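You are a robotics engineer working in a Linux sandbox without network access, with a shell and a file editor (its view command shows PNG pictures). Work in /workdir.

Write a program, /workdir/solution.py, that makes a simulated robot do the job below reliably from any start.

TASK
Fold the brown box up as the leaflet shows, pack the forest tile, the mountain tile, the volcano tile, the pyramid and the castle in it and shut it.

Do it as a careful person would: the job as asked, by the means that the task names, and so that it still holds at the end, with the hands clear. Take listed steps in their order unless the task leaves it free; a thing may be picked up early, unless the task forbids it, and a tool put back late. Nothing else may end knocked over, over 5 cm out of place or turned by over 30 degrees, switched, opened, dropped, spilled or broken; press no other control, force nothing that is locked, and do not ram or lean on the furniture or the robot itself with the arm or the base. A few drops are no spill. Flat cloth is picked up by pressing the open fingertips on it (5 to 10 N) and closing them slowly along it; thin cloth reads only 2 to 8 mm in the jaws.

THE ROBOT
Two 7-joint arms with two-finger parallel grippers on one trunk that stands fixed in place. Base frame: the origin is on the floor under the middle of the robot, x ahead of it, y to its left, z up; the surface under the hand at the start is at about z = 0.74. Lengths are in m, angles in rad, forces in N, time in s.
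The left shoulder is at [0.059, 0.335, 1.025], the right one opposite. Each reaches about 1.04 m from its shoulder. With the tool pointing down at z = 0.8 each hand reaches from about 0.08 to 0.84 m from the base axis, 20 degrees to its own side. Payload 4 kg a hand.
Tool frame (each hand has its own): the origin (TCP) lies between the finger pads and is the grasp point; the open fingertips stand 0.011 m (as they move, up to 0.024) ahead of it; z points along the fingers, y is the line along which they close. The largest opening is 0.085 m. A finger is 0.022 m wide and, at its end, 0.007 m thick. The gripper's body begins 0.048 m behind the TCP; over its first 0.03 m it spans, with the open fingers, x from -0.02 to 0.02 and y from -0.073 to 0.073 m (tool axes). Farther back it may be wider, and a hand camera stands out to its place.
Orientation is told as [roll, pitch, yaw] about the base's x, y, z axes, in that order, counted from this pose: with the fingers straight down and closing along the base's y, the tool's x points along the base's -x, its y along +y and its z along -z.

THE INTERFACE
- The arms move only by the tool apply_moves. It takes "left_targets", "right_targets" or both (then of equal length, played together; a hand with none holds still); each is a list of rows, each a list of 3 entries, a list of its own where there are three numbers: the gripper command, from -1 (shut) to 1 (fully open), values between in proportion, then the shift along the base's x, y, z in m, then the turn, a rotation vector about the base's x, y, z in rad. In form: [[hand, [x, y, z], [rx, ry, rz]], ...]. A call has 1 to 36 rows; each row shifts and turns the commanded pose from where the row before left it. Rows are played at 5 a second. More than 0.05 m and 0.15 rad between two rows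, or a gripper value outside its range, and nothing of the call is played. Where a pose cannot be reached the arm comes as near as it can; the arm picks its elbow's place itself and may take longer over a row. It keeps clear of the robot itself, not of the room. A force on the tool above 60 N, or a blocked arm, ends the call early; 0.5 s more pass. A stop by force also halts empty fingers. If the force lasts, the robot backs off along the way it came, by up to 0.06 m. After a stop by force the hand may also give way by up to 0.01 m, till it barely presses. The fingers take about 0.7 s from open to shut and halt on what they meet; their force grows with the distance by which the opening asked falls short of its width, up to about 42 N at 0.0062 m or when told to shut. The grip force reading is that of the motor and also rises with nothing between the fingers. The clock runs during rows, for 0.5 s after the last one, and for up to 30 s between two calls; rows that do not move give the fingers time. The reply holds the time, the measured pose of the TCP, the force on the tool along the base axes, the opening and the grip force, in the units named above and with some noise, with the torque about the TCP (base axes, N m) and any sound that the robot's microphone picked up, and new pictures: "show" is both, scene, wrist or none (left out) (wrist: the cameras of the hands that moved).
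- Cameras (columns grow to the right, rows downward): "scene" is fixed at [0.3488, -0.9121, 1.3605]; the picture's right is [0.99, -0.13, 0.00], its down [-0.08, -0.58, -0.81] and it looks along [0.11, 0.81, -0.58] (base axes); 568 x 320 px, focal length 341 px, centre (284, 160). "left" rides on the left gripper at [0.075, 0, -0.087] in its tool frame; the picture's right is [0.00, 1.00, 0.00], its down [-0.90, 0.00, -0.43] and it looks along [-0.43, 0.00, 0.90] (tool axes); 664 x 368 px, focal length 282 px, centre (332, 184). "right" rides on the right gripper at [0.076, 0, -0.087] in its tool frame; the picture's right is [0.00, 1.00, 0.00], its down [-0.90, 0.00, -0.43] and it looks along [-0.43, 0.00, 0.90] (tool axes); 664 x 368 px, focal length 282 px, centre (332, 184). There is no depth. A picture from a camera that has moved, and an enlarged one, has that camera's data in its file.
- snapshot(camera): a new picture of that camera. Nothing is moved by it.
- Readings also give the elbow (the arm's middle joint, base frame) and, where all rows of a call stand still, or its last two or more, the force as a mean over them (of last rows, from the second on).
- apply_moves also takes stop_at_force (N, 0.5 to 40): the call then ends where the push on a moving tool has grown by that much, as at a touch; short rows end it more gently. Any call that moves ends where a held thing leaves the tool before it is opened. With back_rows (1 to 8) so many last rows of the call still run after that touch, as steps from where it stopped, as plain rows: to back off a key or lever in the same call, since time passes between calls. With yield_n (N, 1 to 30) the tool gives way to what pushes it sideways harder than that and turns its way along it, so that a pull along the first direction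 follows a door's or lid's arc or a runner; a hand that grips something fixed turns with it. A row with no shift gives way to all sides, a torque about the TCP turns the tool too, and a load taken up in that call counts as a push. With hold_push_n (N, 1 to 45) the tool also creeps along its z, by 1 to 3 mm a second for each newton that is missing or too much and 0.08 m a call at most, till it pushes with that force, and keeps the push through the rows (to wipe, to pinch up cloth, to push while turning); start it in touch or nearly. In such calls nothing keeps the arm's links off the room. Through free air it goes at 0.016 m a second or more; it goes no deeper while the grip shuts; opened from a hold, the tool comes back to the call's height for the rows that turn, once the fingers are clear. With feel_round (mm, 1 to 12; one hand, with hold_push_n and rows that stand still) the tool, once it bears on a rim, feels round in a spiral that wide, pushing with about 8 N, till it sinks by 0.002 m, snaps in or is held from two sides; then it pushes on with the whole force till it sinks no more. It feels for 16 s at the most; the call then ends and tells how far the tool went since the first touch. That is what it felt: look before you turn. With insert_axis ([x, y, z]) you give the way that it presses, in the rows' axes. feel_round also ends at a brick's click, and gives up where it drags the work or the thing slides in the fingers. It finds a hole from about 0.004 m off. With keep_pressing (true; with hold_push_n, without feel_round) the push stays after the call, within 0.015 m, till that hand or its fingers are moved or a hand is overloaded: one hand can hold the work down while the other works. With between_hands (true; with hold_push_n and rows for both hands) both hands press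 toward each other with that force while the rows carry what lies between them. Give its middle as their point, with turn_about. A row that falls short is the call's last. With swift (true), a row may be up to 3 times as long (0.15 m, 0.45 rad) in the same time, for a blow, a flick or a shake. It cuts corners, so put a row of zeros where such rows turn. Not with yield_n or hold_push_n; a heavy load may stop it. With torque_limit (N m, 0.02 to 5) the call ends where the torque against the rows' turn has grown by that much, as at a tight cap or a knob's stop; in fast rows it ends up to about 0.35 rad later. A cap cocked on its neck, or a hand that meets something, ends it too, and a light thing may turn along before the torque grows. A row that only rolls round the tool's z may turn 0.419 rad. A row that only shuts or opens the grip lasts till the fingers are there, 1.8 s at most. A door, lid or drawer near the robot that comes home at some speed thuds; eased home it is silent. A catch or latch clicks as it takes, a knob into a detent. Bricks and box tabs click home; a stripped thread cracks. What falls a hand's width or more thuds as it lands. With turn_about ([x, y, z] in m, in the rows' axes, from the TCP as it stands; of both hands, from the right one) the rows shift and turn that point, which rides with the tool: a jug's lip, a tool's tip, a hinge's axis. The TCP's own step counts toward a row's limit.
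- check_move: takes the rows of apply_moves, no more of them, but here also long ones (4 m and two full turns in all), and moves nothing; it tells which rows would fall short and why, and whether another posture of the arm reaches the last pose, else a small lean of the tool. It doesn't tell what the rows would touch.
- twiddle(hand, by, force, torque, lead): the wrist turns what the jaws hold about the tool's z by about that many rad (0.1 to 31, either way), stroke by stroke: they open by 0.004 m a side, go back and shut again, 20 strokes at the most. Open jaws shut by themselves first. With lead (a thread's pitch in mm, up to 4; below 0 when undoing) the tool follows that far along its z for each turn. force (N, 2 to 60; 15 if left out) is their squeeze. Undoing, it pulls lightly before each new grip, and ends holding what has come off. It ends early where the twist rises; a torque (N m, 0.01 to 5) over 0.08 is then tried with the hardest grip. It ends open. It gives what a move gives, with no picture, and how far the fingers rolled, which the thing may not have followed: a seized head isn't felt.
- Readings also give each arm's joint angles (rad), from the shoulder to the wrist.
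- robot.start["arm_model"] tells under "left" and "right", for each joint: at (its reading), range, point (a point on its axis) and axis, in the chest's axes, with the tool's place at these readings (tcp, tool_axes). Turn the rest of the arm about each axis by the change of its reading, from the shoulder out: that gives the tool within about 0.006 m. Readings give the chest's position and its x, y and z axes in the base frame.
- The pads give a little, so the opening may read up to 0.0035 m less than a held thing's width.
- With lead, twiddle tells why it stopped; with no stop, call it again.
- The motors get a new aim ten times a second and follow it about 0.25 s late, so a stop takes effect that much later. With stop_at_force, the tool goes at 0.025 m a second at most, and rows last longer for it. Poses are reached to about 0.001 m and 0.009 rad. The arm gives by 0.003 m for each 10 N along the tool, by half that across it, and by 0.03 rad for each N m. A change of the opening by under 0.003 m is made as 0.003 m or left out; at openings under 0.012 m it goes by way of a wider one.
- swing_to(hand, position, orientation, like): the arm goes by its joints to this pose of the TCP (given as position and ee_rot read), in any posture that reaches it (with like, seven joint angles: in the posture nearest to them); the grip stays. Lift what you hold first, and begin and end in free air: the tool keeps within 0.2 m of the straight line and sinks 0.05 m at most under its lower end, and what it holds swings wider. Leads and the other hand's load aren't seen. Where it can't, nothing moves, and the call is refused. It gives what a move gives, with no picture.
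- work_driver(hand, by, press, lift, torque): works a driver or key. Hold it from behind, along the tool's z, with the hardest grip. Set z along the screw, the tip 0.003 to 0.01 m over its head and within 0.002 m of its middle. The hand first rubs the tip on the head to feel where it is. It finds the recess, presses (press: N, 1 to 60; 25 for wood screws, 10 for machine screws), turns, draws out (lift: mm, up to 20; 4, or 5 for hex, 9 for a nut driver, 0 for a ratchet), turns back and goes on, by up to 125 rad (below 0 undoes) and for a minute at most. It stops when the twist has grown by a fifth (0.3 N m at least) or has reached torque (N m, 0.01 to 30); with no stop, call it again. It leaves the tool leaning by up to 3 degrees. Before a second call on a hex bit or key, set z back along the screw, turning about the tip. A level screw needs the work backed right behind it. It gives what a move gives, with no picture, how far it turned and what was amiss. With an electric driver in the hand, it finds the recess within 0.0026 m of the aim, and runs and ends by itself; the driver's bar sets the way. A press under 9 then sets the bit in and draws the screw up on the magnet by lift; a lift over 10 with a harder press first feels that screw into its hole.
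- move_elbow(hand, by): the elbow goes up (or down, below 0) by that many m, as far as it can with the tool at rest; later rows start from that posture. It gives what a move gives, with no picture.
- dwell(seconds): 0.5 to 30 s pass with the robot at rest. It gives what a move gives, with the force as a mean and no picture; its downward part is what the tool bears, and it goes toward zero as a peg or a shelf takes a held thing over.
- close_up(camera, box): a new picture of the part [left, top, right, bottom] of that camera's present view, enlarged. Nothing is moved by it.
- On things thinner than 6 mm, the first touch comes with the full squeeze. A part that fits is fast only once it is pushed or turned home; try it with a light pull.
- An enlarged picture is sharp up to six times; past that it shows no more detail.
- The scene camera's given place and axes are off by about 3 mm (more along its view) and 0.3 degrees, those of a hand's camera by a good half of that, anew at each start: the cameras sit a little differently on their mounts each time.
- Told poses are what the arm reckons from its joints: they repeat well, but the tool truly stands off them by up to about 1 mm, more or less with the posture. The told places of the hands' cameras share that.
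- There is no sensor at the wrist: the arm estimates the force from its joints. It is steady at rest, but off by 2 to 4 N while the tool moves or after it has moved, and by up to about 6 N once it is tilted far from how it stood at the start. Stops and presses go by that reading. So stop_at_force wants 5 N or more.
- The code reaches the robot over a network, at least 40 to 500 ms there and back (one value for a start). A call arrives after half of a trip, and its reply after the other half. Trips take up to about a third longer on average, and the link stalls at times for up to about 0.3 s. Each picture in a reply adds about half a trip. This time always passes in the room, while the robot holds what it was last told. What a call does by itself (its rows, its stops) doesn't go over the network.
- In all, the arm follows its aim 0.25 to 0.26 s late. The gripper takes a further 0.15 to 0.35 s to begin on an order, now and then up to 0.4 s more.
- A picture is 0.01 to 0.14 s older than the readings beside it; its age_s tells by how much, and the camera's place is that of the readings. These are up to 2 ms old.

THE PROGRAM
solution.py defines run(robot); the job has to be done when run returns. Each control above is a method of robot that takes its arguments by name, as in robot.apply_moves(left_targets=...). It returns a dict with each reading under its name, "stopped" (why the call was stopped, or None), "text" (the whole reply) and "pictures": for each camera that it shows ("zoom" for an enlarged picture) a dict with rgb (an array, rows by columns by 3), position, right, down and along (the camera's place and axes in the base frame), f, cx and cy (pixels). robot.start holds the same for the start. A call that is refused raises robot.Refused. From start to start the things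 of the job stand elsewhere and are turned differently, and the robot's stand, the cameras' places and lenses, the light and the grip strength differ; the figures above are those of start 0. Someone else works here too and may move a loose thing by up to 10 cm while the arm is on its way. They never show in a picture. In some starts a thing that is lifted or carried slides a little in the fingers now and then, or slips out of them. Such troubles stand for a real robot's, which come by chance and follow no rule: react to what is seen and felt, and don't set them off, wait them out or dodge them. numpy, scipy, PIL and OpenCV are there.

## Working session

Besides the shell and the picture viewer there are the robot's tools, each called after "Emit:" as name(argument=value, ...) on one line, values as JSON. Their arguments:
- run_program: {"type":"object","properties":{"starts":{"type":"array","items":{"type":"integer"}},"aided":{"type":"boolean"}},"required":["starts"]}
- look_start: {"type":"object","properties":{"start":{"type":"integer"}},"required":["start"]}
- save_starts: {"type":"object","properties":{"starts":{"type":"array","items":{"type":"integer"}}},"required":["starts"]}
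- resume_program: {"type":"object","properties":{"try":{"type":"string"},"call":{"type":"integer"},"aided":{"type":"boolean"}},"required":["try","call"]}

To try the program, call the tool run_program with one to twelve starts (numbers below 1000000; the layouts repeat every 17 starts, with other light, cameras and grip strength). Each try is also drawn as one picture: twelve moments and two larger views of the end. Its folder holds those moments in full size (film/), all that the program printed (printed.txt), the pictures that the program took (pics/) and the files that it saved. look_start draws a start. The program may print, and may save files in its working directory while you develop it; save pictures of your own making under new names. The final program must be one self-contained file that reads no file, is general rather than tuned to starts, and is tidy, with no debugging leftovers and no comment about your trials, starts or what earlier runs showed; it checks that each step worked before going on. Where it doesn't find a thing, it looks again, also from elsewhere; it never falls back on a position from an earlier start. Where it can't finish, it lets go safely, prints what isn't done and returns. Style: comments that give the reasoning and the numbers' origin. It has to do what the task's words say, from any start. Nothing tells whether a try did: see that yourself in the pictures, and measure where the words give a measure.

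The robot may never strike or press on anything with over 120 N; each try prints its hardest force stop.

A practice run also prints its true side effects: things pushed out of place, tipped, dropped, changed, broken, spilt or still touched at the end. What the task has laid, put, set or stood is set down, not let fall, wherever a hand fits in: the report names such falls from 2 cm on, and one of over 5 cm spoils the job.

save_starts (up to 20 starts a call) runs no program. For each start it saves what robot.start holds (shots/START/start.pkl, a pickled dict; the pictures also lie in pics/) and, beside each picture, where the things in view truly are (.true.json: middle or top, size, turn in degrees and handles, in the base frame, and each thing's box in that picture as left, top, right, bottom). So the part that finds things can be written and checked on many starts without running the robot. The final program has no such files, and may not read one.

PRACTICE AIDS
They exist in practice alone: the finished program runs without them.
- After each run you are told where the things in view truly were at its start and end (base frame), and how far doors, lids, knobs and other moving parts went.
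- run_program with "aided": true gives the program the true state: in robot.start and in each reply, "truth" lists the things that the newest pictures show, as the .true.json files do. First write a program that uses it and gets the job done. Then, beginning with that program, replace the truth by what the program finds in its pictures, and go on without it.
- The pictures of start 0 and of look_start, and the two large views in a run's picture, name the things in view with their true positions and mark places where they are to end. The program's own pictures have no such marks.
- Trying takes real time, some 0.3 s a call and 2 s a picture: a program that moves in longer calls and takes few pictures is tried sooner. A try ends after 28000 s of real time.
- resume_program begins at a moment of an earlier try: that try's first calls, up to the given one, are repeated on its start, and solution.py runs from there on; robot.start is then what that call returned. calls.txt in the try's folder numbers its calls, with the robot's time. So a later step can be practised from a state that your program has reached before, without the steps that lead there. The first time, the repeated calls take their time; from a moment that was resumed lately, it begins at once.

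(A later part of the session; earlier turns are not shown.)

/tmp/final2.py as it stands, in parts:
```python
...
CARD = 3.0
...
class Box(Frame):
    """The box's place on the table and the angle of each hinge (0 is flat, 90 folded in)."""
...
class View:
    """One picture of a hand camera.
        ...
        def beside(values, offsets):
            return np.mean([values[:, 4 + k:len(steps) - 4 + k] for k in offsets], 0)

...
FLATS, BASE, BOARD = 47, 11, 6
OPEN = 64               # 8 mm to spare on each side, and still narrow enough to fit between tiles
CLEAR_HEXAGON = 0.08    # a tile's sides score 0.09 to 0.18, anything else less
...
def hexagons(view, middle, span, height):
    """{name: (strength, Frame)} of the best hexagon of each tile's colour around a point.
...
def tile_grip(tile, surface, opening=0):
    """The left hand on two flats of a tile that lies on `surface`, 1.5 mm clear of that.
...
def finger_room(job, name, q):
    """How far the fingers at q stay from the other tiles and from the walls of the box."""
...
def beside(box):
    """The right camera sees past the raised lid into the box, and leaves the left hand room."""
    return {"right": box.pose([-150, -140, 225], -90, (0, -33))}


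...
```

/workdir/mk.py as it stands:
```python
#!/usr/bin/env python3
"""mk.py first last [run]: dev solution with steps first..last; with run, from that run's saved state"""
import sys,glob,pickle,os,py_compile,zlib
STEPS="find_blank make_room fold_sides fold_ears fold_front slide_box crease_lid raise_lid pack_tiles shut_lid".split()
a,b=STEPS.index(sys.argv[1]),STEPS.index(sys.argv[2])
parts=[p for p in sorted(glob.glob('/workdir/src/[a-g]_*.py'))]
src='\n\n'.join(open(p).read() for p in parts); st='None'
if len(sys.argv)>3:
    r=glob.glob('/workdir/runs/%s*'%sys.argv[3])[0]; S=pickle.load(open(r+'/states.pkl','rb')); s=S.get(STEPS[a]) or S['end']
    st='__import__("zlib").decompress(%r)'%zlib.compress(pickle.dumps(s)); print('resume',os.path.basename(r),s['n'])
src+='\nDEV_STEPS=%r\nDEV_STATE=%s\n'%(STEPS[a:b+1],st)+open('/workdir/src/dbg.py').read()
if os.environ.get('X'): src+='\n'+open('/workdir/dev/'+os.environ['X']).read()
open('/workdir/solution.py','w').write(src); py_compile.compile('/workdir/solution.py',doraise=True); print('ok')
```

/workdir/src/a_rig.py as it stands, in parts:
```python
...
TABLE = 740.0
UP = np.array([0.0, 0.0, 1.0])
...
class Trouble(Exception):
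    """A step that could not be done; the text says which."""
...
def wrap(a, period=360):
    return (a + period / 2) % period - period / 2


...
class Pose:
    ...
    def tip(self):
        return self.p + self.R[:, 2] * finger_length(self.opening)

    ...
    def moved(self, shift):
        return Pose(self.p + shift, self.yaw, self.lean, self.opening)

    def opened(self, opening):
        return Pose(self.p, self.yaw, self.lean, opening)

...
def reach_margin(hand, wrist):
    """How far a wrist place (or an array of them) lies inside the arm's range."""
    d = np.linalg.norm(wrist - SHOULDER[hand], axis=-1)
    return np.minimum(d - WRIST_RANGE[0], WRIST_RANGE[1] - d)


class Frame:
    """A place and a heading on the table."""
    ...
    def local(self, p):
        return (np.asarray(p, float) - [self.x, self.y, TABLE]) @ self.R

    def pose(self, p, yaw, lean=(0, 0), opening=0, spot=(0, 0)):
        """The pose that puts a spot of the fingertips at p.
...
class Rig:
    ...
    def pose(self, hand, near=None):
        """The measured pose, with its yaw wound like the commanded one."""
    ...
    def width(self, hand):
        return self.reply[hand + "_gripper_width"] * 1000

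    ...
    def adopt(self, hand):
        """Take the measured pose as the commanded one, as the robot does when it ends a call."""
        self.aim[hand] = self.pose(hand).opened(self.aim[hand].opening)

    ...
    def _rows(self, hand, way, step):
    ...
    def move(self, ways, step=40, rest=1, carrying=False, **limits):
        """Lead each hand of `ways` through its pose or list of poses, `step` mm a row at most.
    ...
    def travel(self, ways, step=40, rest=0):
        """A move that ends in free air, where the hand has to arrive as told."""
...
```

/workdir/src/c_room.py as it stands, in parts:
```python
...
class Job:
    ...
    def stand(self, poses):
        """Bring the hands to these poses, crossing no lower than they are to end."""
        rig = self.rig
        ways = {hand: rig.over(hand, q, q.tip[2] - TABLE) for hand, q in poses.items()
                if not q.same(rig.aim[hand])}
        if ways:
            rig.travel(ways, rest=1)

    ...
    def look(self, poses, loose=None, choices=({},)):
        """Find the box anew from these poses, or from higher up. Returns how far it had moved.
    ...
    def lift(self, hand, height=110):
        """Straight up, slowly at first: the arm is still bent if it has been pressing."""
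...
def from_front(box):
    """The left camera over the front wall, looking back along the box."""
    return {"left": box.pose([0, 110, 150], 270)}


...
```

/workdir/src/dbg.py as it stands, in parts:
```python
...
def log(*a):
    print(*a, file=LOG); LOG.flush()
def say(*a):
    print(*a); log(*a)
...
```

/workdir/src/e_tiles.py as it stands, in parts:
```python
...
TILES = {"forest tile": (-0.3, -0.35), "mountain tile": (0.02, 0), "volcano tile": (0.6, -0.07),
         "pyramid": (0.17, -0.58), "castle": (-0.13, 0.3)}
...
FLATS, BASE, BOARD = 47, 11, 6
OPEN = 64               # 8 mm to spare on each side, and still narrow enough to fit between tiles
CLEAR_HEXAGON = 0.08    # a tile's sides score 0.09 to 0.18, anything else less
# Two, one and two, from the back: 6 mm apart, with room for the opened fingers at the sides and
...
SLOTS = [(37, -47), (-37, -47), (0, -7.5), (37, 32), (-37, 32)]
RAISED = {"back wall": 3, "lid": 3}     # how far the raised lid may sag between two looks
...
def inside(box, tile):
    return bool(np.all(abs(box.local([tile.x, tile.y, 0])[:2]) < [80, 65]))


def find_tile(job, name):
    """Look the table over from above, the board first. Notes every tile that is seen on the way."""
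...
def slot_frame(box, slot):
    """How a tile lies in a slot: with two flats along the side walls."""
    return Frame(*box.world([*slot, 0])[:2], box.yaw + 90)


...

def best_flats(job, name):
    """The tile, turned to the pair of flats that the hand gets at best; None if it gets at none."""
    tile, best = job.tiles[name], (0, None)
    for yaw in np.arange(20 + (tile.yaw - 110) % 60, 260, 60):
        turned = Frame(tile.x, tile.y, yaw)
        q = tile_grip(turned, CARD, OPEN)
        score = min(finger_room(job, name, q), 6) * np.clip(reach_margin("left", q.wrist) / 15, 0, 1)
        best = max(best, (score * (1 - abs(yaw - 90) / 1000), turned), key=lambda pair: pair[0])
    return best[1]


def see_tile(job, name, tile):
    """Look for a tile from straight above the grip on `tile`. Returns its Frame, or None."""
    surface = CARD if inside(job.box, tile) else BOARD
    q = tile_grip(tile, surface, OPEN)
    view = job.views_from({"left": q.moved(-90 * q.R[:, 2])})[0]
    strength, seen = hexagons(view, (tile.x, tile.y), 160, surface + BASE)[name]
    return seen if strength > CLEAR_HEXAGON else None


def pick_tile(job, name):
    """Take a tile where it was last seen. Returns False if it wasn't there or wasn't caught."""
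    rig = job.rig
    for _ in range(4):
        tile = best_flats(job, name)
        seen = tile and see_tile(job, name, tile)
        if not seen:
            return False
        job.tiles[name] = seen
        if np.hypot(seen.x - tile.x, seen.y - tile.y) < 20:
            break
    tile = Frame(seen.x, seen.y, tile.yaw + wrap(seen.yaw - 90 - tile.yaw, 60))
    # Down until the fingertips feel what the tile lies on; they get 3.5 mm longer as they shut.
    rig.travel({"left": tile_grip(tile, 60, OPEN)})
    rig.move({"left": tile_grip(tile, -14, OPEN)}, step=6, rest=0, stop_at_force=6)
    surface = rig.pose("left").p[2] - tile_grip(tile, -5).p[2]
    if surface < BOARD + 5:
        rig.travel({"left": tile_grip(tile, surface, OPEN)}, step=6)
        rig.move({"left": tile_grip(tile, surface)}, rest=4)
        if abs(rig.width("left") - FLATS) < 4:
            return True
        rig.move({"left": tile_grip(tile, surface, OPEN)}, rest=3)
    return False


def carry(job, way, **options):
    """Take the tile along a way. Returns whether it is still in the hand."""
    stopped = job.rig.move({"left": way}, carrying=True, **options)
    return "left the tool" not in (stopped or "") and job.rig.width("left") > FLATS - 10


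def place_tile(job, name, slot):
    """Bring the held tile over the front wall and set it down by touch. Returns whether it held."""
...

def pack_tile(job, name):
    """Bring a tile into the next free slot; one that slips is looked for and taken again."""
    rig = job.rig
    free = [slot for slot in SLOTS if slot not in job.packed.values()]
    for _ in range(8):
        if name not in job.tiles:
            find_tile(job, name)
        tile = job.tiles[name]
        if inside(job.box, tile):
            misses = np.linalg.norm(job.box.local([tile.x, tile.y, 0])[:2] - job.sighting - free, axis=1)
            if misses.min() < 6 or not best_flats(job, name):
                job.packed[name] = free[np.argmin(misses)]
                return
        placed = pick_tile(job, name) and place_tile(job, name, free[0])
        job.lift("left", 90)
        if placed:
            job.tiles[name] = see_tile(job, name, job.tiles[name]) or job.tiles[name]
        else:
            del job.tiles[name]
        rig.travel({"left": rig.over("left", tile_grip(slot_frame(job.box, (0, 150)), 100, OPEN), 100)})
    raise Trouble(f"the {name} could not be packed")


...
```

View /workdir/pics/m208.png

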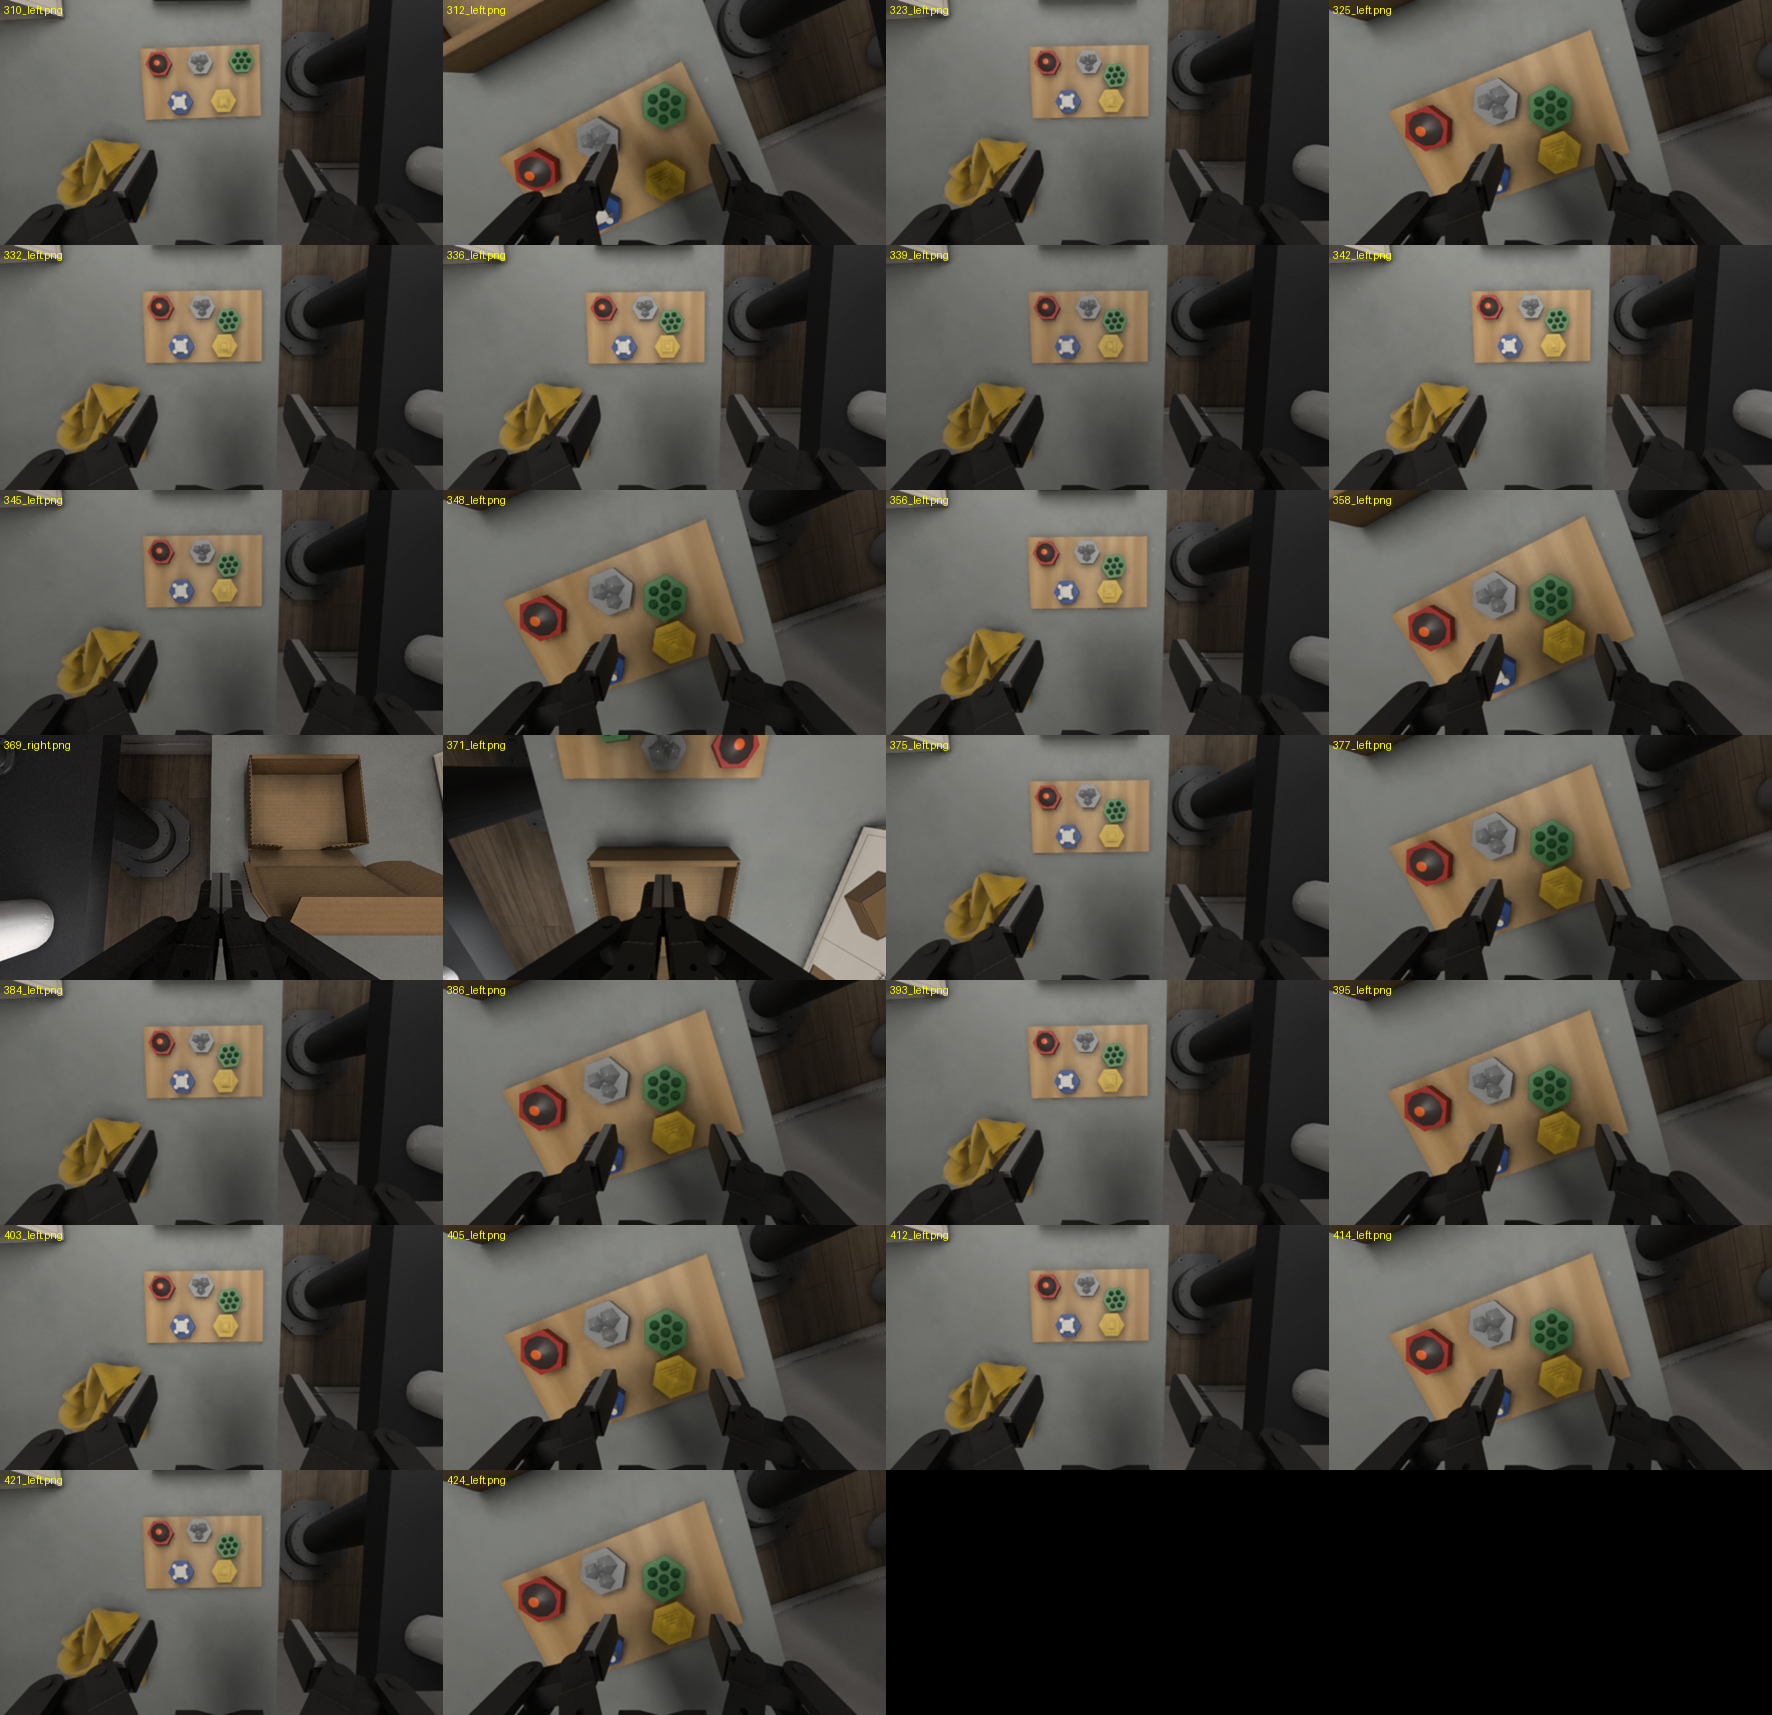

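```bash
cd /workdir; cat dev/v.py | head -40; cat > dev/t_hem.py <<'E'
import pickle, json, numpy as np, types, glob
from PIL import Image
g={}
exec('\n'.join(open(p).read() for p in sorted(glob.glob('/workdir/src/[a-g]_*.py'))),g)
globals().update({k:v for k,v in g.items() if not k.startswith('__')})
S=pickle.load(open('/workdir/runs/088_start208/states.pkl','rb'))['pack_tiles']
def load(n):
    j=json.load(open(f'/workdir/runs/082_start208/pics/{n}_left.json')); 
    return j
print(load(323))
E
python3 dev/t_hem.py
```

```text
"v.py run n1,n2.. [scale cols]: recorded views with the model that was held after them"
from t_see import *
import glob,os
g=load(*[p.split('/')[-1][:-3] for p in sorted(glob.glob('/workdir/src/[a-f]_*.py'))])
np.set_printoptions(precision=1,suppress=True,linewidth=200)
def rec_view(r): return views_of(g,{**r['reply'],'pictures':{r['hand']:r['picture']}},{r['hand']:r['mount']},[r['hand']])[0]
def recs(run): return pickle.load(open(glob.glob('/workdir/runs/'+run+'*')[0]+'/views.pkl','rb'))
def truebox(r):
    b=r['T']['brown box']; A={}
    for h in g['HINGES']:
        n=h.replace("far ","left ").replace("near ","right ").replace(" wing"," lid wing"); n="brown box "+("lid flap" if h=="flap" else n)
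        A[h]=r['T'].get(n,{}).get('now',0)
    return g['Box'](b['centre'][0]*1000,b['centre'][1]*1000,g['wrap'](b['yaw']-180),A)
if __name__=='__main__':
    R=recs(sys.argv[1]); ims=[]
    for n in map(int,sys.argv[2].split(',')):
        i=[k for k,r in enumerate(R) if r['n']<=n][-1]; v=rec_view(R[i]); B=g['Box'](*R[min(i+1,len(R)-1)]['box']) if not os.environ.get('T') else truebox(R[i])
        B,q=g['fit_box']([v],B,{}); print(R[i]['n'],v.hand,v.mount,np.array([B.x,B.y,B.yaw]),round(q,2),R[i]['T'].get('brown box',{}).get('centre'))
        ims.append(draw(g,v,B))
    grid(ims,int(sys.argv[4]) if len(sys.argv)>4 else 2,float(sys.argv[3]) if len(sys.argv)>3 else 1)
{'position': [0.5215, 0.1923, 1.1493], 'right': [-1.0, 0.0019, -0.001], 'down': [0.0019, 0.9953, 0.0965], 'along': [0.0012, 0.0965, -0.9953], 'f': 282.3, 'cx': 332.0, 'cy': 184.0, 'age_s': 0.072}
```

```bash
cd /workdir; cat > dev/t_hem.py <<'E'
import pickle, json, numpy as np, types, glob
from PIL import Image
g={}
exec('\n'.join(open(p).read() for p in sorted(glob.glob('/workdir/src/[a-g]_*.py'))),g)
globals().update({k:v for k,v in g.items() if not k.startswith('__')})
np.set_printoptions(precision=1,suppress=True,linewidth=200)
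S=pickle.load(open('/workdir/runs/088_start208/states.pkl','rb'))['pack_tiles']
def load(n):
    j=json.load(open(f'/workdir/runs/082_start208/pics/{n}_left.json')); j['rgb']=np.array(Image.open(f'/workdir/runs/082_start208/pics/{n}_left.png').convert('RGB'))
    return View(j,'left',S['mounts']['left'],np.array([[0,0,0,1.]]))
job=types.SimpleNamespace(box=Box(*S['box']),tiles={})
for n in (310,323,332,345,421):
    seen=hexagons(load(n),(520,180),330,BOARD+BASE)
    print(n,{k[:3]:(round(float(s),2),round(f.x),round(f.y),int(f.yaw)) for k,(s,f) in seen.items()})
    job.tiles.update({k:f for k,(s,f) in seen.items() if s>CLEAR_HEXAGON})
    t=job.tiles['forest tile']
    for yaw in np.arange(20 + (t.yaw - 110) % 60, 260, 60):
        q=tile_grip(Frame(t.x,t.y,yaw),CARD,OPEN); print('   ',yaw,round(finger_room(job,'forest tile',q),1),round(reach_margin('left',q.wrist)))
E
python3 dev/t_hem.py
```

```text
310 {'for': (0.11, 480, 104, 35), 'mou': (0.11, 564, 102, 30), 'vol': (0.17, 648, 106, 35), 'pyr': (0.12, 516, 182, 30), 'cas': (0.15, 606, 184, 30)}
    65 16.5 228
    125 21.8 157
    185 24.7 163
    245 21.6 226
323 {'for': (0.1, 504, 132, 40), 'mou': (0.11, 559, 104, 30), 'vol': (0.17, 642, 108, 30), 'pyr': (0.14, 512, 183, 30), 'cas': (0.15, 602, 184, 30)}
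    70 0.1 229
    130 -3.5 165
    190 -3.5 172
    250 -0.5 217
332 {'for': (0.1, 504, 132, 40), 'mou': (0.11, 559, 105, 30), 'vol': (0.17, 642, 108, 30), 'pyr': (0.15, 512, 184, 30), 'cas': (0.15, 602, 186, 30)}
    70 -0.6 229
    130 -2.8 165
    190 -3.5 172
    250 -1.2 217
345 {'for': (0.09, 504, 132, 40), 'mou': (0.11, 559, 104, 30), 'vol': (0.16, 642, 108, 30), 'pyr': (0.14, 512, 183, 30), 'cas': (0.15, 602, 184, 30)}
    70 0.1 229
    130 -3.5 165
    190 -3.5 172
    250 -0.5 217
421 {'for': (0.1, 505, 132, 40), 'mou': (0.12, 565, 100, 30), 'vol': (0.17, 642, 108, 30), 'pyr': (0.14, 512, 184, 30), 'cas': (0.15, 602, 184, 30)}
    70 5.5 228
    130 -2.4 166
    190 -3.5 174
    250 4.9 215
```

```bash
cd /workdir; cp src/e_tiles.py /tmp/e_tiles_v2.py; python3 - <<'E'
p='src/e_tiles.py'; s=open(p).read()
s=s.replace('''OPEN = 64               # 8 mm to spare on each side, and still narrow enough to fit between tiles
''','''OPEN, TIGHT = 64, 56    # 8 mm to spare on each side of a tile, or 4 where others lie close to it
''')
a=s.index('def best_flats(job, name):'); b=s.index('def see_tile(job, name, tile):')
s=s[:a]+'''def free_flats(job, name):
    """(yaw, opening) of each pair of flats at which the fingers have 2 mm of room, best first."""
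    tile, options = job.tiles[name], []
    for yaw in np.arange(20 + (tile.yaw - 110) % 60, 260, 60):
        q = tile_grip(Frame(tile.x, tile.y, yaw), CARD)
        room, opening = max((min(finger_room(job, name, q.opened(w)), (w - FLATS) / 2, 6), w)
                            for w in (OPEN, TIGHT))
        score = min(room, reach_margin("left", q.wrist) / 2.5)
        if score > 2:
            options.append((abs(yaw - 90) / 200 - score, yaw, opening))
    return [option[1:] for option in sorted(options)]


'''+s[b:]
a=s.index('def pick_tile(job, name):'); b=s.index('def carry(job, way, **options):')
s=s[:a]+'''def pick_tile(job, name, choice):
    """Take a tile where it was last seen. Returns False if it wasn't there or wasn't caught.

    `choice` counts through the pairs of flats that are free.
    """
    rig = job.rig
    for _ in range(4):
        tile, options = job.tiles[name], free_flats(job, name)
        if not options:
            return False
        yaw, opening = options[choice % len(options)]
        seen = see_tile(job, name, Frame(tile.x, tile.y, yaw))
        if not seen:
            return False
        job.tiles[name] = seen
        if np.hypot(seen.x - tile.x, seen.y - tile.y) < 10:
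            break
    tile = Frame(seen.x, seen.y, yaw + wrap(seen.yaw - 90 - yaw, 60))
    # Down until the fingertips feel what the tile lies on, with their corners 2.5 mm below them.
    rig.travel({"left": tile_grip(tile, 60, opening)})
    rig.move({"left": tile_grip(tile, -14, opening)}, step=6, rest=0, stop_at_force=6)
    surface = rig.pose("left").tip[2] - 2.5 - TABLE
    if surface < BOARD + 5:
        rig.travel({"left": tile_grip(tile, surface, opening)}, step=6)
        rig.move({"left": tile_grip(tile, surface)}, rest=4)
        if abs(rig.width("left") - FLATS) < 4:
            return True
        rig.move({"left": tile_grip(tile, surface, opening)}, rest=3)
    return False


'''+s[b:]
a=s.index('def pack_tile(job, name):')
s=s[:a]+'''def pack_tile(job, name, choice):
    """One try at bringing a tile into the next free slot. One that slips has to be found anew."""
    slot = next(slot for slot in SLOTS if slot not in job.packed.values())
    placed = pick_tile(job, name, choice) and place_tile(job, name, slot)
    job.lift("left", 90)
    if placed:
        job.tiles[name] = see_tile(job, name, job.tiles[name]) or job.tiles[name]
    else:
        del job.tiles[name]
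    job.stand({"left": tile_grip(slot_frame(job.box, (0, 150)), 100, OPEN)})


def next_tile(job):
    """The first on the task's list that is not yet in a slot; one that is hemmed in has to wait."""
    for name in TILES:
        if name in job.packed:
            continue
        if name not in job.tiles:
            find_tile(job, name)
        tile, free = job.tiles[name], [slot for slot in SLOTS if slot not in job.packed.values()]
        misses = np.linalg.norm(job.box.local([tile.x, tile.y, 0])[:2] - job.sighting - free, axis=1)
        if misses.min() > 6 and free_flats(job, name):
            return name
        if inside(job.box, tile):
            job.packed[name] = free[np.argmin(misses)]
    return None


def pack_tiles(job):
    """Pack the tiles one by one, and see each lie in its slot before going on."""
    # While the left hand carries, only the right camera can watch the box. Either camera may err
    # by 4 mm, so the two are compared first, and the middle is taken.
    job.look(beside(job.box), RAISED)
    far = job.box
    if job.look(from_front(far), RAISED) < 10:
        job.sighting = far.local([job.box.x, job.box.y, 0])[:2] / 2
    tries = dict.fromkeys(TILES, 0)
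    while (name := next_tile(job)) and tries[name] < 8:
        pack_tile(job, name, tries[name] // 2)
        tries[name] += 1
    left_out = [name for name in TILES if name not in job.packed]
    if left_out:
        job.tiles = {name: job.tiles[name] for name in job.packed}
        raise Trouble(f"the {left_out[0]} could not be packed")
'''
open(p,'w').write(s)
E
python3 --version
sed -i 's/    for yaw in np.arange(20.*/    print("   ", free_flats(job,"forest tile"))/; /q=tile_grip/d' dev/t_hem.py; python3 dev/t_hem.py
```

```text
Python 3.13.15
310 {'for': (0.11, 480, 104, 35), 'mou': (0.11, 564, 102, 30), 'vol': (0.17, 648, 106, 35), 'pyr': (0.12, 516, 182, 30), 'cas': (0.15, 606, 184, 30)}
    [(np.int64(65), 64), (np.int64(125), 64), (np.int64(185), 64), (np.int64(245), 64)]
323 {'for': (0.1, 504, 132, 40), 'mou': (0.11, 559, 104, 30), 'vol': (0.17, 642, 108, 30), 'pyr': (0.14, 512, 183, 30), 'cas': (0.15, 602, 184, 30)}
    [(np.int64(70), 56), (np.int64(250), 56)]
332 {'for': (0.1, 504, 132, 40), 'mou': (0.11, 559, 105, 30), 'vol': (0.17, 642, 108, 30), 'pyr': (0.15, 512, 184, 30), 'cas': (0.15, 602, 186, 30)}
    [(np.int64(70), 56), (np.int64(250), 56)]
345 {'for': (0.09, 504, 132, 40), 'mou': (0.11, 559, 104, 30), 'vol': (0.16, 642, 108, 30), 'pyr': (0.14, 512, 183, 30), 'cas': (0.15, 602, 184, 30)}
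    [(np.int64(70), 56), (np.int64(250), 56)]
421 {'for': (0.1, 505, 132, 40), 'mou': (0.12, 565, 100, 30), 'vol': (0.17, 642, 108, 30), 'pyr': (0.14, 512, 184, 30), 'cas': (0.15, 602, 184, 30)}
    [(np.int64(70), 64), (np.int64(250), 64)]
```

```bash
cd /workdir; for f in runs/*/log.txt; do if grep -q "== pack_tiles" $f; then n=$(awk '/== pack_tiles/{p=1} /== shut_lid|== end/{p=0} p' $f | grep -c "left the tool\|thud\|slid\|slip"); h=$(awk '/== pack_tiles/{p=1} /== shut_lid|== end/{p=0} p' $f | grep -c "hex #"); echo -n "$(echo $f | cut -d/ -f2):$n/$h "; fi; done; echo; cat > dev/adopt.py <<'E'
_att = attempt
def attempt(job, step):
    for h, near in (("left", 90), ("right", -90)):
        if not getattr(job, "adopted", 0): q = job.rig.pose(h, near); job.rig.aim[h] = q.opened(min(round(q.opening), 85) if q.opening > 1 else 0)
    job.adopted = 1
    return _att(job, step)
E
X=adopt.py ./mk.py pack_tiles pack_tiles 088_start208
```

```text
058_start47:0/6 061_start47:0/6 062_start47:0/6 065_start54:0/13 065_start67:0/15 071_start101:0/96 071_start102:0/0 071_start109:0/13 071_start115:1/14 072_start106:0/11 072_start107:0/11 072_start119:0/13 075_start120:0/11 075_start121:0/11 075_start125:0/13 075_start127:0/13 075_start128:0/13 075_start129:0/13 077_start130:0/11 077_start131:0/13 077_start133:0/13 077_start134:0/14 077_start135:0/13 078_start143:0/11 078_start147:0/11 078_start149:0/11 088_start208:0/11 
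resume 088_start208 250
ok
```

Emit:
resume_program(try="082_start208", call=280, aided=true)

```text
start 208: the program ran to its end; ended at 952 s after 124 calls; force stops 0; side effects: none; picture: runs/089_start208/film.png
truly, at the start (base frame, m): brown box middle [0.57, -0.207, 0.741], turned -157.0 degrees; forest tile middle [0.476, 0.101, 0.756], turned -178.0 degrees; brown box inside top [0.571, -0.209, 0.743], turned -157.0 degrees; mountain tile middle [0.561, 0.104, 0.756], turned -178.0 degrees; volcano tile middle [0.646, 0.107, 0.756], turned -178.0 degrees; pyramid middle [0.513, 0.183, 0.756], turned -178.0 degrees; castle middle [0.603, 0.186, 0.756], turned -178.0 degrees; brown box right side middle [0.459, -0.255, 0.741], turned to 0.0 degrees (shut 90.0, open 0.0); brown box front wall middle [0.529, -0.11, 0.741], turned to -0.0 degrees (shut 90.0, open 0.0); brown box right front ear middle [0.417, -0.156, 0.741], turned to -0.0 degrees (shut 90.0, open 0.0); brown box wall top middle [0.518, -0.084, 0.741], turned to -0.0 degrees (shut 90.0, open 0.0); brown box inner wall middle [0.507, -0.059, 0.741], turned to 0.0 degrees (shut 90.0, open 0.0); brown box back wall middle [0.612, -0.305, 0.741], turned to -0.0 degrees (shut 90.0, open 0.0); brown box right back ear middle [0.501, -0.352, 0.741], turned to 0.0 degrees (shut 90.0, open 0.0); brown box left side middle [0.682, -0.16, 0.741], turned to 0.0 degrees (shut 90.0, open 0.0); brown box left front ear middle [0.639, -0.061, 0.741], turned to -0.0 degrees (shut 90.0, open 0.0)
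truly, at the end (base frame, m): brown box middle [0.56, -0.107, 0.741], turned -180.0 degrees; forest tile middle [0.597, -0.153, 0.753], turned -151.0 degrees; brown box inside top [0.56, -0.108, 0.743], turned -180.0 degrees; mountain tile middle [0.523, -0.154, 0.753], turned -150.0 degrees; volcano tile middle [0.56, -0.114, 0.753], turned -150.0 degrees; pyramid middle [0.597, -0.074, 0.753], turned -150.0 degrees; castle middle [0.523, -0.075, 0.753], turned -150.0 degrees; brown box wall top middle [0.559, -0.028, 0.791], turned to 89.6 degrees (shut 90.0, open 0.0); brown box front wall middle [0.559, -0.025, 0.766], turned to 89.4 degrees (shut 90.0, open 0.0); brown box inner wall middle [0.559, -0.032, 0.766], turned to 89.6 degrees (shut 90.0, open 0.0); brown box right lid wing middle [0.457, -0.251, 0.852], turned to 52.0 degrees (shut 90.0, open 0.0); tile board middle [0.556, 0.146, 0.743], turned -89.0 degrees; brown box lid flap middle [0.561, -0.281, 0.916], turned to 96.0 degrees (shut 90.0, open 0.0); brown box lid middle [0.561, -0.262, 0.842], turned to 16.1 degrees (shut 90.0, open 0.0); brown box right side middle [0.463, -0.108, 0.766], turned to 89.2 degrees (shut 90.0, open 0.0); brown box left side middle [0.656, -0.106, 0.766], turned to 89.2 degrees (shut 90.0, open 0.0)
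truly, parts that move: brown box right side turns from 90 (shut) to 0 (open) degrees: 0 at the start, 0 to 148.2 on the way, 89.2 at the end; brown box front wall turns from 90 (shut) to 0 (open) degrees: -0 at the start, -0.2 to 90.6 on the way, 89.4 at the end; brown box right front ear turns from 90 (shut) to 0 (open) degrees: -0 at the start, -34.9 to 147.3 on the way, 89.6 at the end; brown box wall top turns from 90 (shut) to 0 (open) degrees: -0 at the start, -0.1 to 91 on the way, 89.6 at the end; brown box inner wall turns from 90 (shut) to 0 (open) degrees: 0 at the start, 0 to 129 on the way, 89.6 at the end; brown box back wall turns from 90 (shut) to 0 (open) degrees: -0 at the start, -0.4 to 45.3 on the way, 44 at the end; brown box right back ear turns from 90 (shut) to 0 (open) degrees: 0 at the start, -34.8 to 148.2 on the way, 86.4 at the end; brown box left side turns from 90 (shut) to 0 (open) degrees: 0 at the start, 0 to 146.1 on the way, 89.2 at the end
done t=952 fw 89 wt 90 iw 90 bw 44 lid 16 flap 96 fs 89 ffe 90 fbe 86 fW 53 ns 89 nfe 90 nbe 86 nW 52
```

```bash
cd /workdir; cut -c1-220 runs/089_start208/log.txt | head -60; awk '/== pack_tiles/{p=1} /== shut_lid|== end/{p=0} p' runs/071_start115/log.txt | grep -B4 -A8 "left the tool\|thud\|slid\|slip" | cut -c1-260
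```

```text
== pack_tiles #250 t=691
  look #252 [ 558.9 -105.4    0.4] err [-1.1  1.6  0.4] fw 91/? wt 83/? iw 97/? bw 46/44 lid 14/16 flap 101/96 fs 92/? ffe 85/? fbe 86/86 fW 53/53 ns 90/89 nfe 85/? nbe 86/86 nW 52/52
  look #254 [ 562.4 -109.6    0.3] err [ 2.4 -2.6  0.3] fw 91/89 wt 83/90 iw 97/90 bw 46/? lid 14/16 flap 101/96 fs 91/? ffe 85/90 fbe 86/? fW 53/? ns 90/89 nfe 85/90 nbe 86/? nW 52/52
  hex #256 l | for 0.09 2,-1 3 z16 | mou 0.11 3,-2 -1 z16 | vol 0.16 0,1 -1 z16 | pyr 0.13 2,-2 -1 z16 | cas 0.15 2,-2 -1 z16 
  hex #258 l | for 0.14 2,-0 -2 z16 | mou 0.14 4,-2 -1 z16 | vol 0.17 -2,-2 -1 z16 | pyr 0.19 3,0 -1 z16 
   #260 stopped in row 11 (left hand): the force on the tool changed by as much as was asked; the commanded pose now lies on the row's line, as far along as the tool got
  hex #265 l | for 0.10 2,-1 3 z16 | mou 0.11 4,-2 0 z16 | vol 0.16 0,1 -1 z16 | pyr 0.14 2,-0 -1 z16 | cas 0.15 2,-2 -1 z16 
  hex #267 l | for 0.14 2,-0 -2 z16 | mou 0.14 2,-1 0 z16 | vol 0.17 -2,-2 -1 z16 | pyr 0.19 3,0 -1 z16 
   #269 stopped in row 11 (left hand): the force on the tool changed by as much as was asked; the commanded pose now lies on the row's line, as far along as the tool got
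  hex #274 l | for 0.10 3,-1 3 z16 | mou 0.11 4,-0 0 z16 | vol 0.16 0,1 -1 z16 | pyr 0.14 2,-0 -1 z16 | cas 0.15 2,-2 -1 z16 
  hex #276 l | for 0.12 2,-2 3 z16 | mou 0.12 3,-2 0 z16 | vol 0.17 -2,0 -6 z16 | pyr 0.16 3,-2 -1 z16 | cas 0.14 3,-2 -1 z16 
   #278 stopped in row 11 (left hand): the force on the tool changed by as much as was asked; the commanded pose now lies on the row's line, as far along as the tool got
  hex #283 l | for 0.10 3,-1 3 z16 | mou 0.11 3,-2 0 z16 | vol 0.17 0,1 -1 z16 | pyr 0.13 2,-0 -1 z16 | cas 0.15 2,-2 -1 z16 
  hex #285 l | for 0.13 4,-2 3 z16 | mou 0.12 4,-2 0 z16 | vol 0.18 -2,0 -6 z16 | pyr 0.16 3,-2 -1 z16 | cas 0.14 3,-2 -1 z16 
   #287 stopped in row 11 (left hand): the force on the tool changed by as much as was asked; the commanded pose now lies on the row's line, as far along as the tool got
  hex #292 l | for 0.10 2,-2 3 z16 | mou 0.11 3,-2 -1 z16 | vol 0.17 0,1 -1 z16 | pyr 0.13 2,-2 -1 z16 | cas 0.15 2,-2 -1 z16 
  hex #294 l | for 0.14 2,-0 3 z16 | mou 0.14 4,-2 -1 z16 | vol 0.18 -2,-2 -1 z16 | pyr 0.19 3,-2 -1 z16 
   #296 stopped in row 12 (left hand): the force on the tool changed by as much as was asked; the commanded pose now lies on the row's line, as far along as the tool got
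  look #301 [ 559.1 -104.9    0.4] err [-0.9  2.1  0.4] fw 91/89 wt 83/90 iw 97/90 bw 45/? lid 14/? flap 101/96 fs 92/89 ffe 85/90 fbe 86/? fW 52/? ns 89/? nfe 84/90 nbe 86/? nW 52/52
   #303 stopped in row 14 (left hand): the force on the tool changed by as much as was asked; the commanded pose now lies on the row's line, as far along as the tool got
  hex #308 l | for 0.14 2,-2 1 z13 
  hex #311 l | mou 0.13 2,-2 0 z16 | vol 0.05 -2,2 19 z16 | pyr 0.03 2,-3 -1 z16 | cas 0.17 2,-2 -1 z16 
   #313 stopped in row 12 (left hand): the force on the tool changed by as much as was asked; the commanded pose now lies on the row's line, as far along as the tool got
  look #318 [ 559.1 -105.1    0.4] err [-0.9  1.9  0.4] fw 91/89 wt 83/90 iw 97/90 bw 45/? lid 14/? flap 101/96 fs 92/? ffe 85/90 fbe 86/? fW 52/? ns 89/89 nfe 84/90 nbe 86/? nW 52/52
   #320 stopped in row 14 (left hand): the force on the tool changed by as much as was asked; the commanded pose now lies on the row's line, as far along as the tool got
  hex #325 l | for 0.17 3,-1 1 z13 | mou 0.19 3,-1 0 z13 
  hex #328 l | vol 0.14 2,-2 -1 z16 | pyr 0.19 3,0 -1 z16 | cas 0.05 3,-4 -6 z16 
   #330 stopped in row 13 (left hand): the force on the tool changed by as much as was asked; the commanded pose now lies on the row's line, as far along as the tool got
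  look #334 [ 559.2 -105.     0.4] err [-0.8  2.   0.4] fw 91/89 wt 83/90 iw 97/90 bw 45/? lid 14/? flap 100/96 fs 92/? ffe 85/90 fbe 86/? fW 52/? ns 89/89 nfe 84/90 nbe 86/? nW 52/52
   #336 stopped in row 14 (left hand): the force on the tool changed by as much as was asked; the commanded pose now lies on the row's line, as far along as the tool got
  hex #341 l | for 0.16 3,-2 1 z13 | mou 0.20 2,-2 0 z13 | vol 0.14 3,-2 0 z13 
  hex #344 l | mou 0.04 -145,381 0 z13 | pyr 0.15 3,-2 -1 z16 | cas 0.03 4,-1 -6 z16 
   #346 stopped in row 12 (left hand): the force on the tool changed by as much as was asked; the commanded pose now lies on the row's line, as far along as the tool got
  look #350 [ 559.3 -105.1    0.4] err [-0.7  1.9  0.4] fw 91/89 wt 83/90 iw 97/90 bw 45/? lid 14/? flap 100/96 fs 92/89 ffe 85/90 fbe 86/? fW 52/? ns 89/? nfe 84/90 nbe 86/? nW 52/52
   #352 stopped in row 14 (left hand): the force on the tool changed by as much as was asked; the commanded pose now lies on the row's line, as far along as the tool got
  hex #357 l | for 0.18 3,-2 1 z13 | mou 0.18 2,-1 0 z13 | vol 0.16 2,-2 0 z13 | pyr 0.19 3,-2 0 z13 
  hex #360 l | cas 0.19 3,-1 -1 z16 
   #362 stopped in row 12 (left hand): the force on the tool changed by as much as was asked; the commanded pose now lies on the row's line, as far along as the tool got
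  look #366 [ 559.2 -104.8    0.4] err [-0.8  2.2  0.4] fw 92/89 wt 83/90 iw 97/90 bw 45/? lid 14/? flap 100/96 fs 92/? ffe 85/90 fbe 86/? fW 52/? ns 88/89 nfe 83/90 nbe 86/? nW 52/52
   #368 stopped in row 14 (left hand): the force on the tool changed by as much as was asked; the commanded pose now lies on the row's line, as far along as the tool got
  hex #373 l | for 0.16 4,-1 1 z13 | mou 0.19 3,-2 0 z13 | vol 0.17 3,-3 0 z13 | pyr 0.19 2,-2 0 z13 | cas 0.19 3,-1 0 z13 
== end #374 t=952
done t=952 fw 89 wt 90 iw 90 bw 44 lid 16 flap 96 fs 89 ffe 90 fbe 86 fW 53 ns 89 nfe 90 nbe 86 nW 52
   #256 stopped in row 14 (left hand): the force on the tool changed by as much as was asked; the commanded pose now lies on the row's line, as far along as the tool got
  hex #261 l | for 0.15 -0,3 2 z13 
  hex #264 l | mou 0.12 -2,2 2 z16 | vol 0.19 0,2 2 z16 | pyr 0.18 -2,3 2 z16 | cas 0.03 0,-1 -3 z16 
   #266 stopped in row 12 (left hand): the force on the tool changed by as much as was asked; the commanded pose now lies on the row's line, as far along as the tool got
   #269 stopped in row 8 (left hand): the held thing left the tool; the commanded pose is now the measured one
  hex #274 l | mou 0.06 -2,12 -2 z14 | vol 0.18 -4,6 -3 z16 | pyr 0.05 232,151 27 z16 | cas 0.17 -2,2 2 z16 
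  hex #276 l | for 0.17 -0,2 2 z13 | mou 0.13 -0,1 3 z14 | vol 0.03 -2,3 2 z16 | pyr 0.17 -1,3 2 z16 | cas 0.17 -2,1 -3 z16 
  hex #278 l | mou 0.14 -1,1 3 z14 | vol 0.08 -8,2 -3 z16 | pyr 0.03 -2,2 2 z16 
   #280 stopped in row 12 (left hand): the force on the tool changed by as much as was asked; the commanded pose now lies on the row's line, as far along as the tool got
  look #285 [ 543.8 -146.2   -0. ] err [-0.2  0.8 -0. ] fw 91/90 wt 83/82 iw 97/97 bw 45/? lid 15/? flap 100/97 fs 92/? ffe 85/90 fbe 86/? fW 53/? ns 90/89 nfe 85/90 nbe 86/? nW 52/52
   #287 stopped in row 14 (left hand): the force on the tool changed by as much as was asked; the commanded pose now lies on the row's line, as far along as the tool got
  hex #292 l | for 0.18 -0,2 1 z13 | mou 0.19 -0,2 0 z13 
  hex #295 l | mou 0.04 148,322 5 z13 | vol 0.14 0,2 2 z16 | cas 0.18 -1,2 2 z16 
```

```bash
cd /workdir; python3 - <<'E'
p='src/e_tiles.py'; s=open(p).read()
s=s.replace('''CLEAR_HEXAGON = 0.08 ''','''ROOMY = 6               # between a finger and the next tile: a camera may err by 4 mm
CLEAR_HEXAGON = 0.08 ''')
a=s.index('def free_flats(job, name):'); b=s.index('def see_tile(job, name, tile):')
s=s[:a]+'''def free_flats(job, name, least):
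    """(yaw, opening) of each pair of flats at which the fingers have `least` of room, best first."""
    tile, options = job.tiles[name], []
    for yaw in np.arange(20 + (tile.yaw - 110) % 60, 260, 60):
        q = tile_grip(Frame(tile.x, tile.y, yaw), CARD)
        opening = OPEN if finger_room(job, name, q.opened(OPEN)) > ROOMY else TIGHT
        room = min(finger_room(job, name, q.opened(opening)), reach_margin("left", q.wrist) / 2, ROOMY)
        if room >= least:
            options.append((abs(yaw - 90) / 200 + (opening == TIGHT) - room, yaw, opening))
    return [option[1:] for option in sorted(options)]


'''+s[b:]
s=s.replace('''def pick_tile(job, name, choice):''','''def pick_tile(job, name, least, choice):''')
s=s.replace('''    `choice` counts through the pairs of flats that are free.''','''    `choice` counts through the pairs of flats at which the fingers have `least` of room.''')
s=s.replace('''job.tiles[name], free_flats(job, name)
        if not options''','''job.tiles[name], free_flats(job, name, least)
        if not options''')
a=s.index('def pack_tile(job, name, choice):')
s=s[:a]+'''def pack_tile(job, name, least):
    """Bring a tile into the next free slot, unless the fingers have less than `least` of room at it.

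    One that slips or is moved is looked for and taken again; after two tries, by other flats.
    """
    free = [slot for slot in SLOTS if slot not in job.packed.values()]
    for count in range(8):
        if name not in job.tiles:
            find_tile(job, name)
        tile = job.tiles[name]
        if inside(job.box, tile):
            least = 1
            misses = np.linalg.norm(job.box.local([tile.x, tile.y, 0])[:2] - job.sighting - free, axis=1)
            if misses.min() < 6 or not free_flats(job, name, least):
                job.packed[name] = free[np.argmin(misses)]
                return
        elif not free_flats(job, name, least):
            return
        placed = pick_tile(job, name, least, count // 2) and place_tile(job, name, free[0])
        job.lift("left", 90)
        if placed:
            job.tiles[name] = see_tile(job, name, job.tiles[name]) or job.tiles[name]
        else:
            del job.tiles[name]
        job.stand({"left": tile_grip(slot_frame(job.box, (0, 150)), 100, OPEN)})
    raise Trouble(f"the {name} could not be packed")


def pack_tiles(job):
    """Pack the tiles in the task's order; one that is hemmed in waits for its neighbours to go."""
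    # While the left hand carries, only the right camera can watch the box. Either camera may err
    # by 4 mm, so the two are compared first, and the middle is taken.
    job.look(beside(job.box), RAISED)
    far = job.box
    if job.look(from_front(far), RAISED) < 10:
        job.sighting = far.local([job.box.x, job.box.y, 0])[:2] / 2
    for least, name in itertools.product((ROOMY, ROOMY, 1, 1), TILES):
        if name not in job.packed:
            pack_tile(job, name, least)
    for name in TILES:
        if name not in job.packed:
            del job.tiles[name]
            raise Trouble(f"the fingers find no room at the {name}")
'''
open(p,'w').write(s)
E
X=adopt.py ./mk.py pack_tiles pack_tiles 088_start208
```

```text
resume 088_start208 250
ok
```

Emit:
resume_program(try="082_start208", call=280, aided=true)

```text
start 208: the program ran to its end; ended at 867 s after 88 calls; force stops 0; side effects: none; picture: runs/090_start208/film.png
truly, at the start (base frame, m): brown box middle [0.57, -0.207, 0.741], turned -157.0 degrees; forest tile middle [0.476, 0.101, 0.756], turned -178.0 degrees; brown box inside top [0.571, -0.209, 0.743], turned -157.0 degrees; mountain tile middle [0.561, 0.104, 0.756], turned -178.0 degrees; volcano tile middle [0.646, 0.107, 0.756], turned -178.0 degrees; pyramid middle [0.513, 0.183, 0.756], turned -178.0 degrees; castle middle [0.603, 0.186, 0.756], turned -178.0 degrees; brown box right side middle [0.459, -0.255, 0.741], turned to 0.0 degrees (shut 90.0, open 0.0); brown box front wall middle [0.529, -0.11, 0.741], turned to -0.0 degrees (shut 90.0, open 0.0); brown box right front ear middle [0.417, -0.156, 0.741], turned to -0.0 degrees (shut 90.0, open 0.0); brown box wall top middle [0.518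, -0.084, 0.741], turned to -0.0 degrees (shut 90.0, open 0.0); brown box inner wall middle [0.507, -0.059, 0.741], turned to 0.0 degrees (shut 90.0, open 0.0); brown box back wall middle [0.612, -0.305, 0.741], turned to -0.0 degrees (shut 90.0, open 0.0); brown box right back ear middle [0.501, -0.352, 0.741], turned to 0.0 degrees (shut 90.0, open 0.0); brown box left side middle [0.682, -0.16, 0.741], turned to 0.0 degrees (shut 90.0, open 0.0); brown box left front ear middle [0.639, -0.061, 0.741], turned to -0.0 degrees (shut 90.0, open 0.0)
truly, at the end (base frame, m): brown box middle [0.56, -0.107, 0.741], turned -180.0 degrees; forest tile middle [0.523, -0.075, 0.753], turned -149.0 degrees; brown box inside top [0.56, -0.108, 0.743], turned -180.0 degrees; mountain tile middle [0.596, -0.15, 0.753], turned 150.0 degrees; volcano tile middle [0.523, -0.155, 0.753], turned -150.0 degrees; pyramid middle [0.559, -0.114, 0.753], turned -150.0 degrees; castle middle [0.596, -0.075, 0.753], turned -149.0 degrees; brown box wall top middle [0.559, -0.028, 0.791], turned to 89.6 degrees (shut 90.0, open 0.0); brown box front wall middle [0.559, -0.025, 0.766], turned to 89.4 degrees (shut 90.0, open 0.0); brown box inner wall middle [0.559, -0.032, 0.766], turned to 89.6 degrees (shut 90.0, open 0.0); brown box right lid wing middle [0.457, -0.251, 0.852], turned to 52.0 degrees (shut 90.0, open 0.0); tile board middle [0.556, 0.146, 0.743], turned -89.0 degrees; brown box lid flap middle [0.561, -0.281, 0.916], turned to 96.0 degrees (shut 90.0, open 0.0); brown box lid middle [0.561, -0.262, 0.842], turned to 16.1 degrees (shut 90.0, open 0.0); brown box right side middle [0.463, -0.108, 0.766], turned to 89.2 degrees (shut 90.0, open 0.0); brown box left side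 middle [0.656, -0.106, 0.766], turned to 89.2 degrees (shut 90.0, open 0.0)
truly, parts that move: brown box right side turns from 90 (shut) to 0 (open) degrees: 0 at the start, 0 to 89.2 on the way, 89.2 at the end; brown box front wall turns from 90 (shut) to 0 (open) degrees: -0 at the start, -0 to 89.4 on the way, 89.4 at the end; brown box right front ear turns from 90 (shut) to 0 (open) degrees: -0 at the start, -0 to 89.6 on the way, 89.6 at the end; brown box wall top turns from 90 (shut) to 0 (open) degrees: -0 at the start, -0 to 89.6 on the way, 89.6 at the end; brown box inner wall turns from 90 (shut) to 0 (open) degrees: 0 at the start, 0 to 89.6 on the way, 89.6 at the end; brown box back wall turns from 90 (shut) to 0 (open) degrees: -0 at the start, -0 to 44 on the way, 44 at the end; brown box right back ear turns from 90 (shut) to 0 (open) degrees: 0 at the start, 0 to 86.4 on the way, 86.4 at the end; brown box left side turns from 90 (shut) to 0 (open) degrees: 0 at the start, 0 to 89.2 on the way, 89.2 at the end
done t=867 fw 89 wt 90 iw 90 bw 44 lid 16 flap 96 fs 89 ffe 90 fbe 86 fW 53 ns 89 nfe 90 nbe 86 nW 52
```

```bash
cd /workdir; cat > dev/drop.py <<'E'
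exec(open("/workdir/dev/adopt.py").read()) if 0 else 0
_att = attempt
def attempt(job, step):
    for h, near in (("left", 90), ("right", -90)):
        if not getattr(job, "adopted", 0): q = job.rig.pose(h, near); job.rig.aim[h] = q.opened(min(round(q.opening), 85) if q.opening > 1 else 0)
    job.adopted = 1
    return _att(job, step)
DROPS = __DROPS__     # pick number: v at which to let go
_carry, _pick = carry, pick_tile
PICKS = [0]
def pick_tile(*a):
    r = _pick(*a); PICKS[0] += bool(r); log("  PICK", a[1:], r, PICKS[0]); return r
def carry(job, way, **o):
    v = DROPS.get(PICKS[0])
    if v is not None and "stop_at_force" not in o:
        rows = job.rig._rows("left", way, 3)
        vs = [job.box.local(q.tip)[1] for q in rows]
        if min(vs) < v < max(vs):
            k = int(np.argmin(abs(np.array(vs) - v))); del DROPS[PICKS[0]]
            job.rig.move({"left": [q for q in rows[:k:6]] + [rows[k]]}, carrying=True); job.rig.move({"left": rows[k].opened(56)}, rest=4, carrying=True); job.rig.move({"left": rows[k].opened(56).moved(15 * UP)}, carrying=True); job.rig.move({"left": rows[k].moved(15 * UP)}, rest=4, carrying=True)
            say("  DROP", job.box.local(rows[k].tip)); return False
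    return _carry(job, way, **o)
E
sed 's/__DROPS__/{1:160,3:80,5:90,7:20,9:70}/' dev/drop.py > dev/drop1.py; X=drop1.py ./mk.py pack_tiles pack_tiles 088_start208
```

```text
resume 088_start208 250
ok
```

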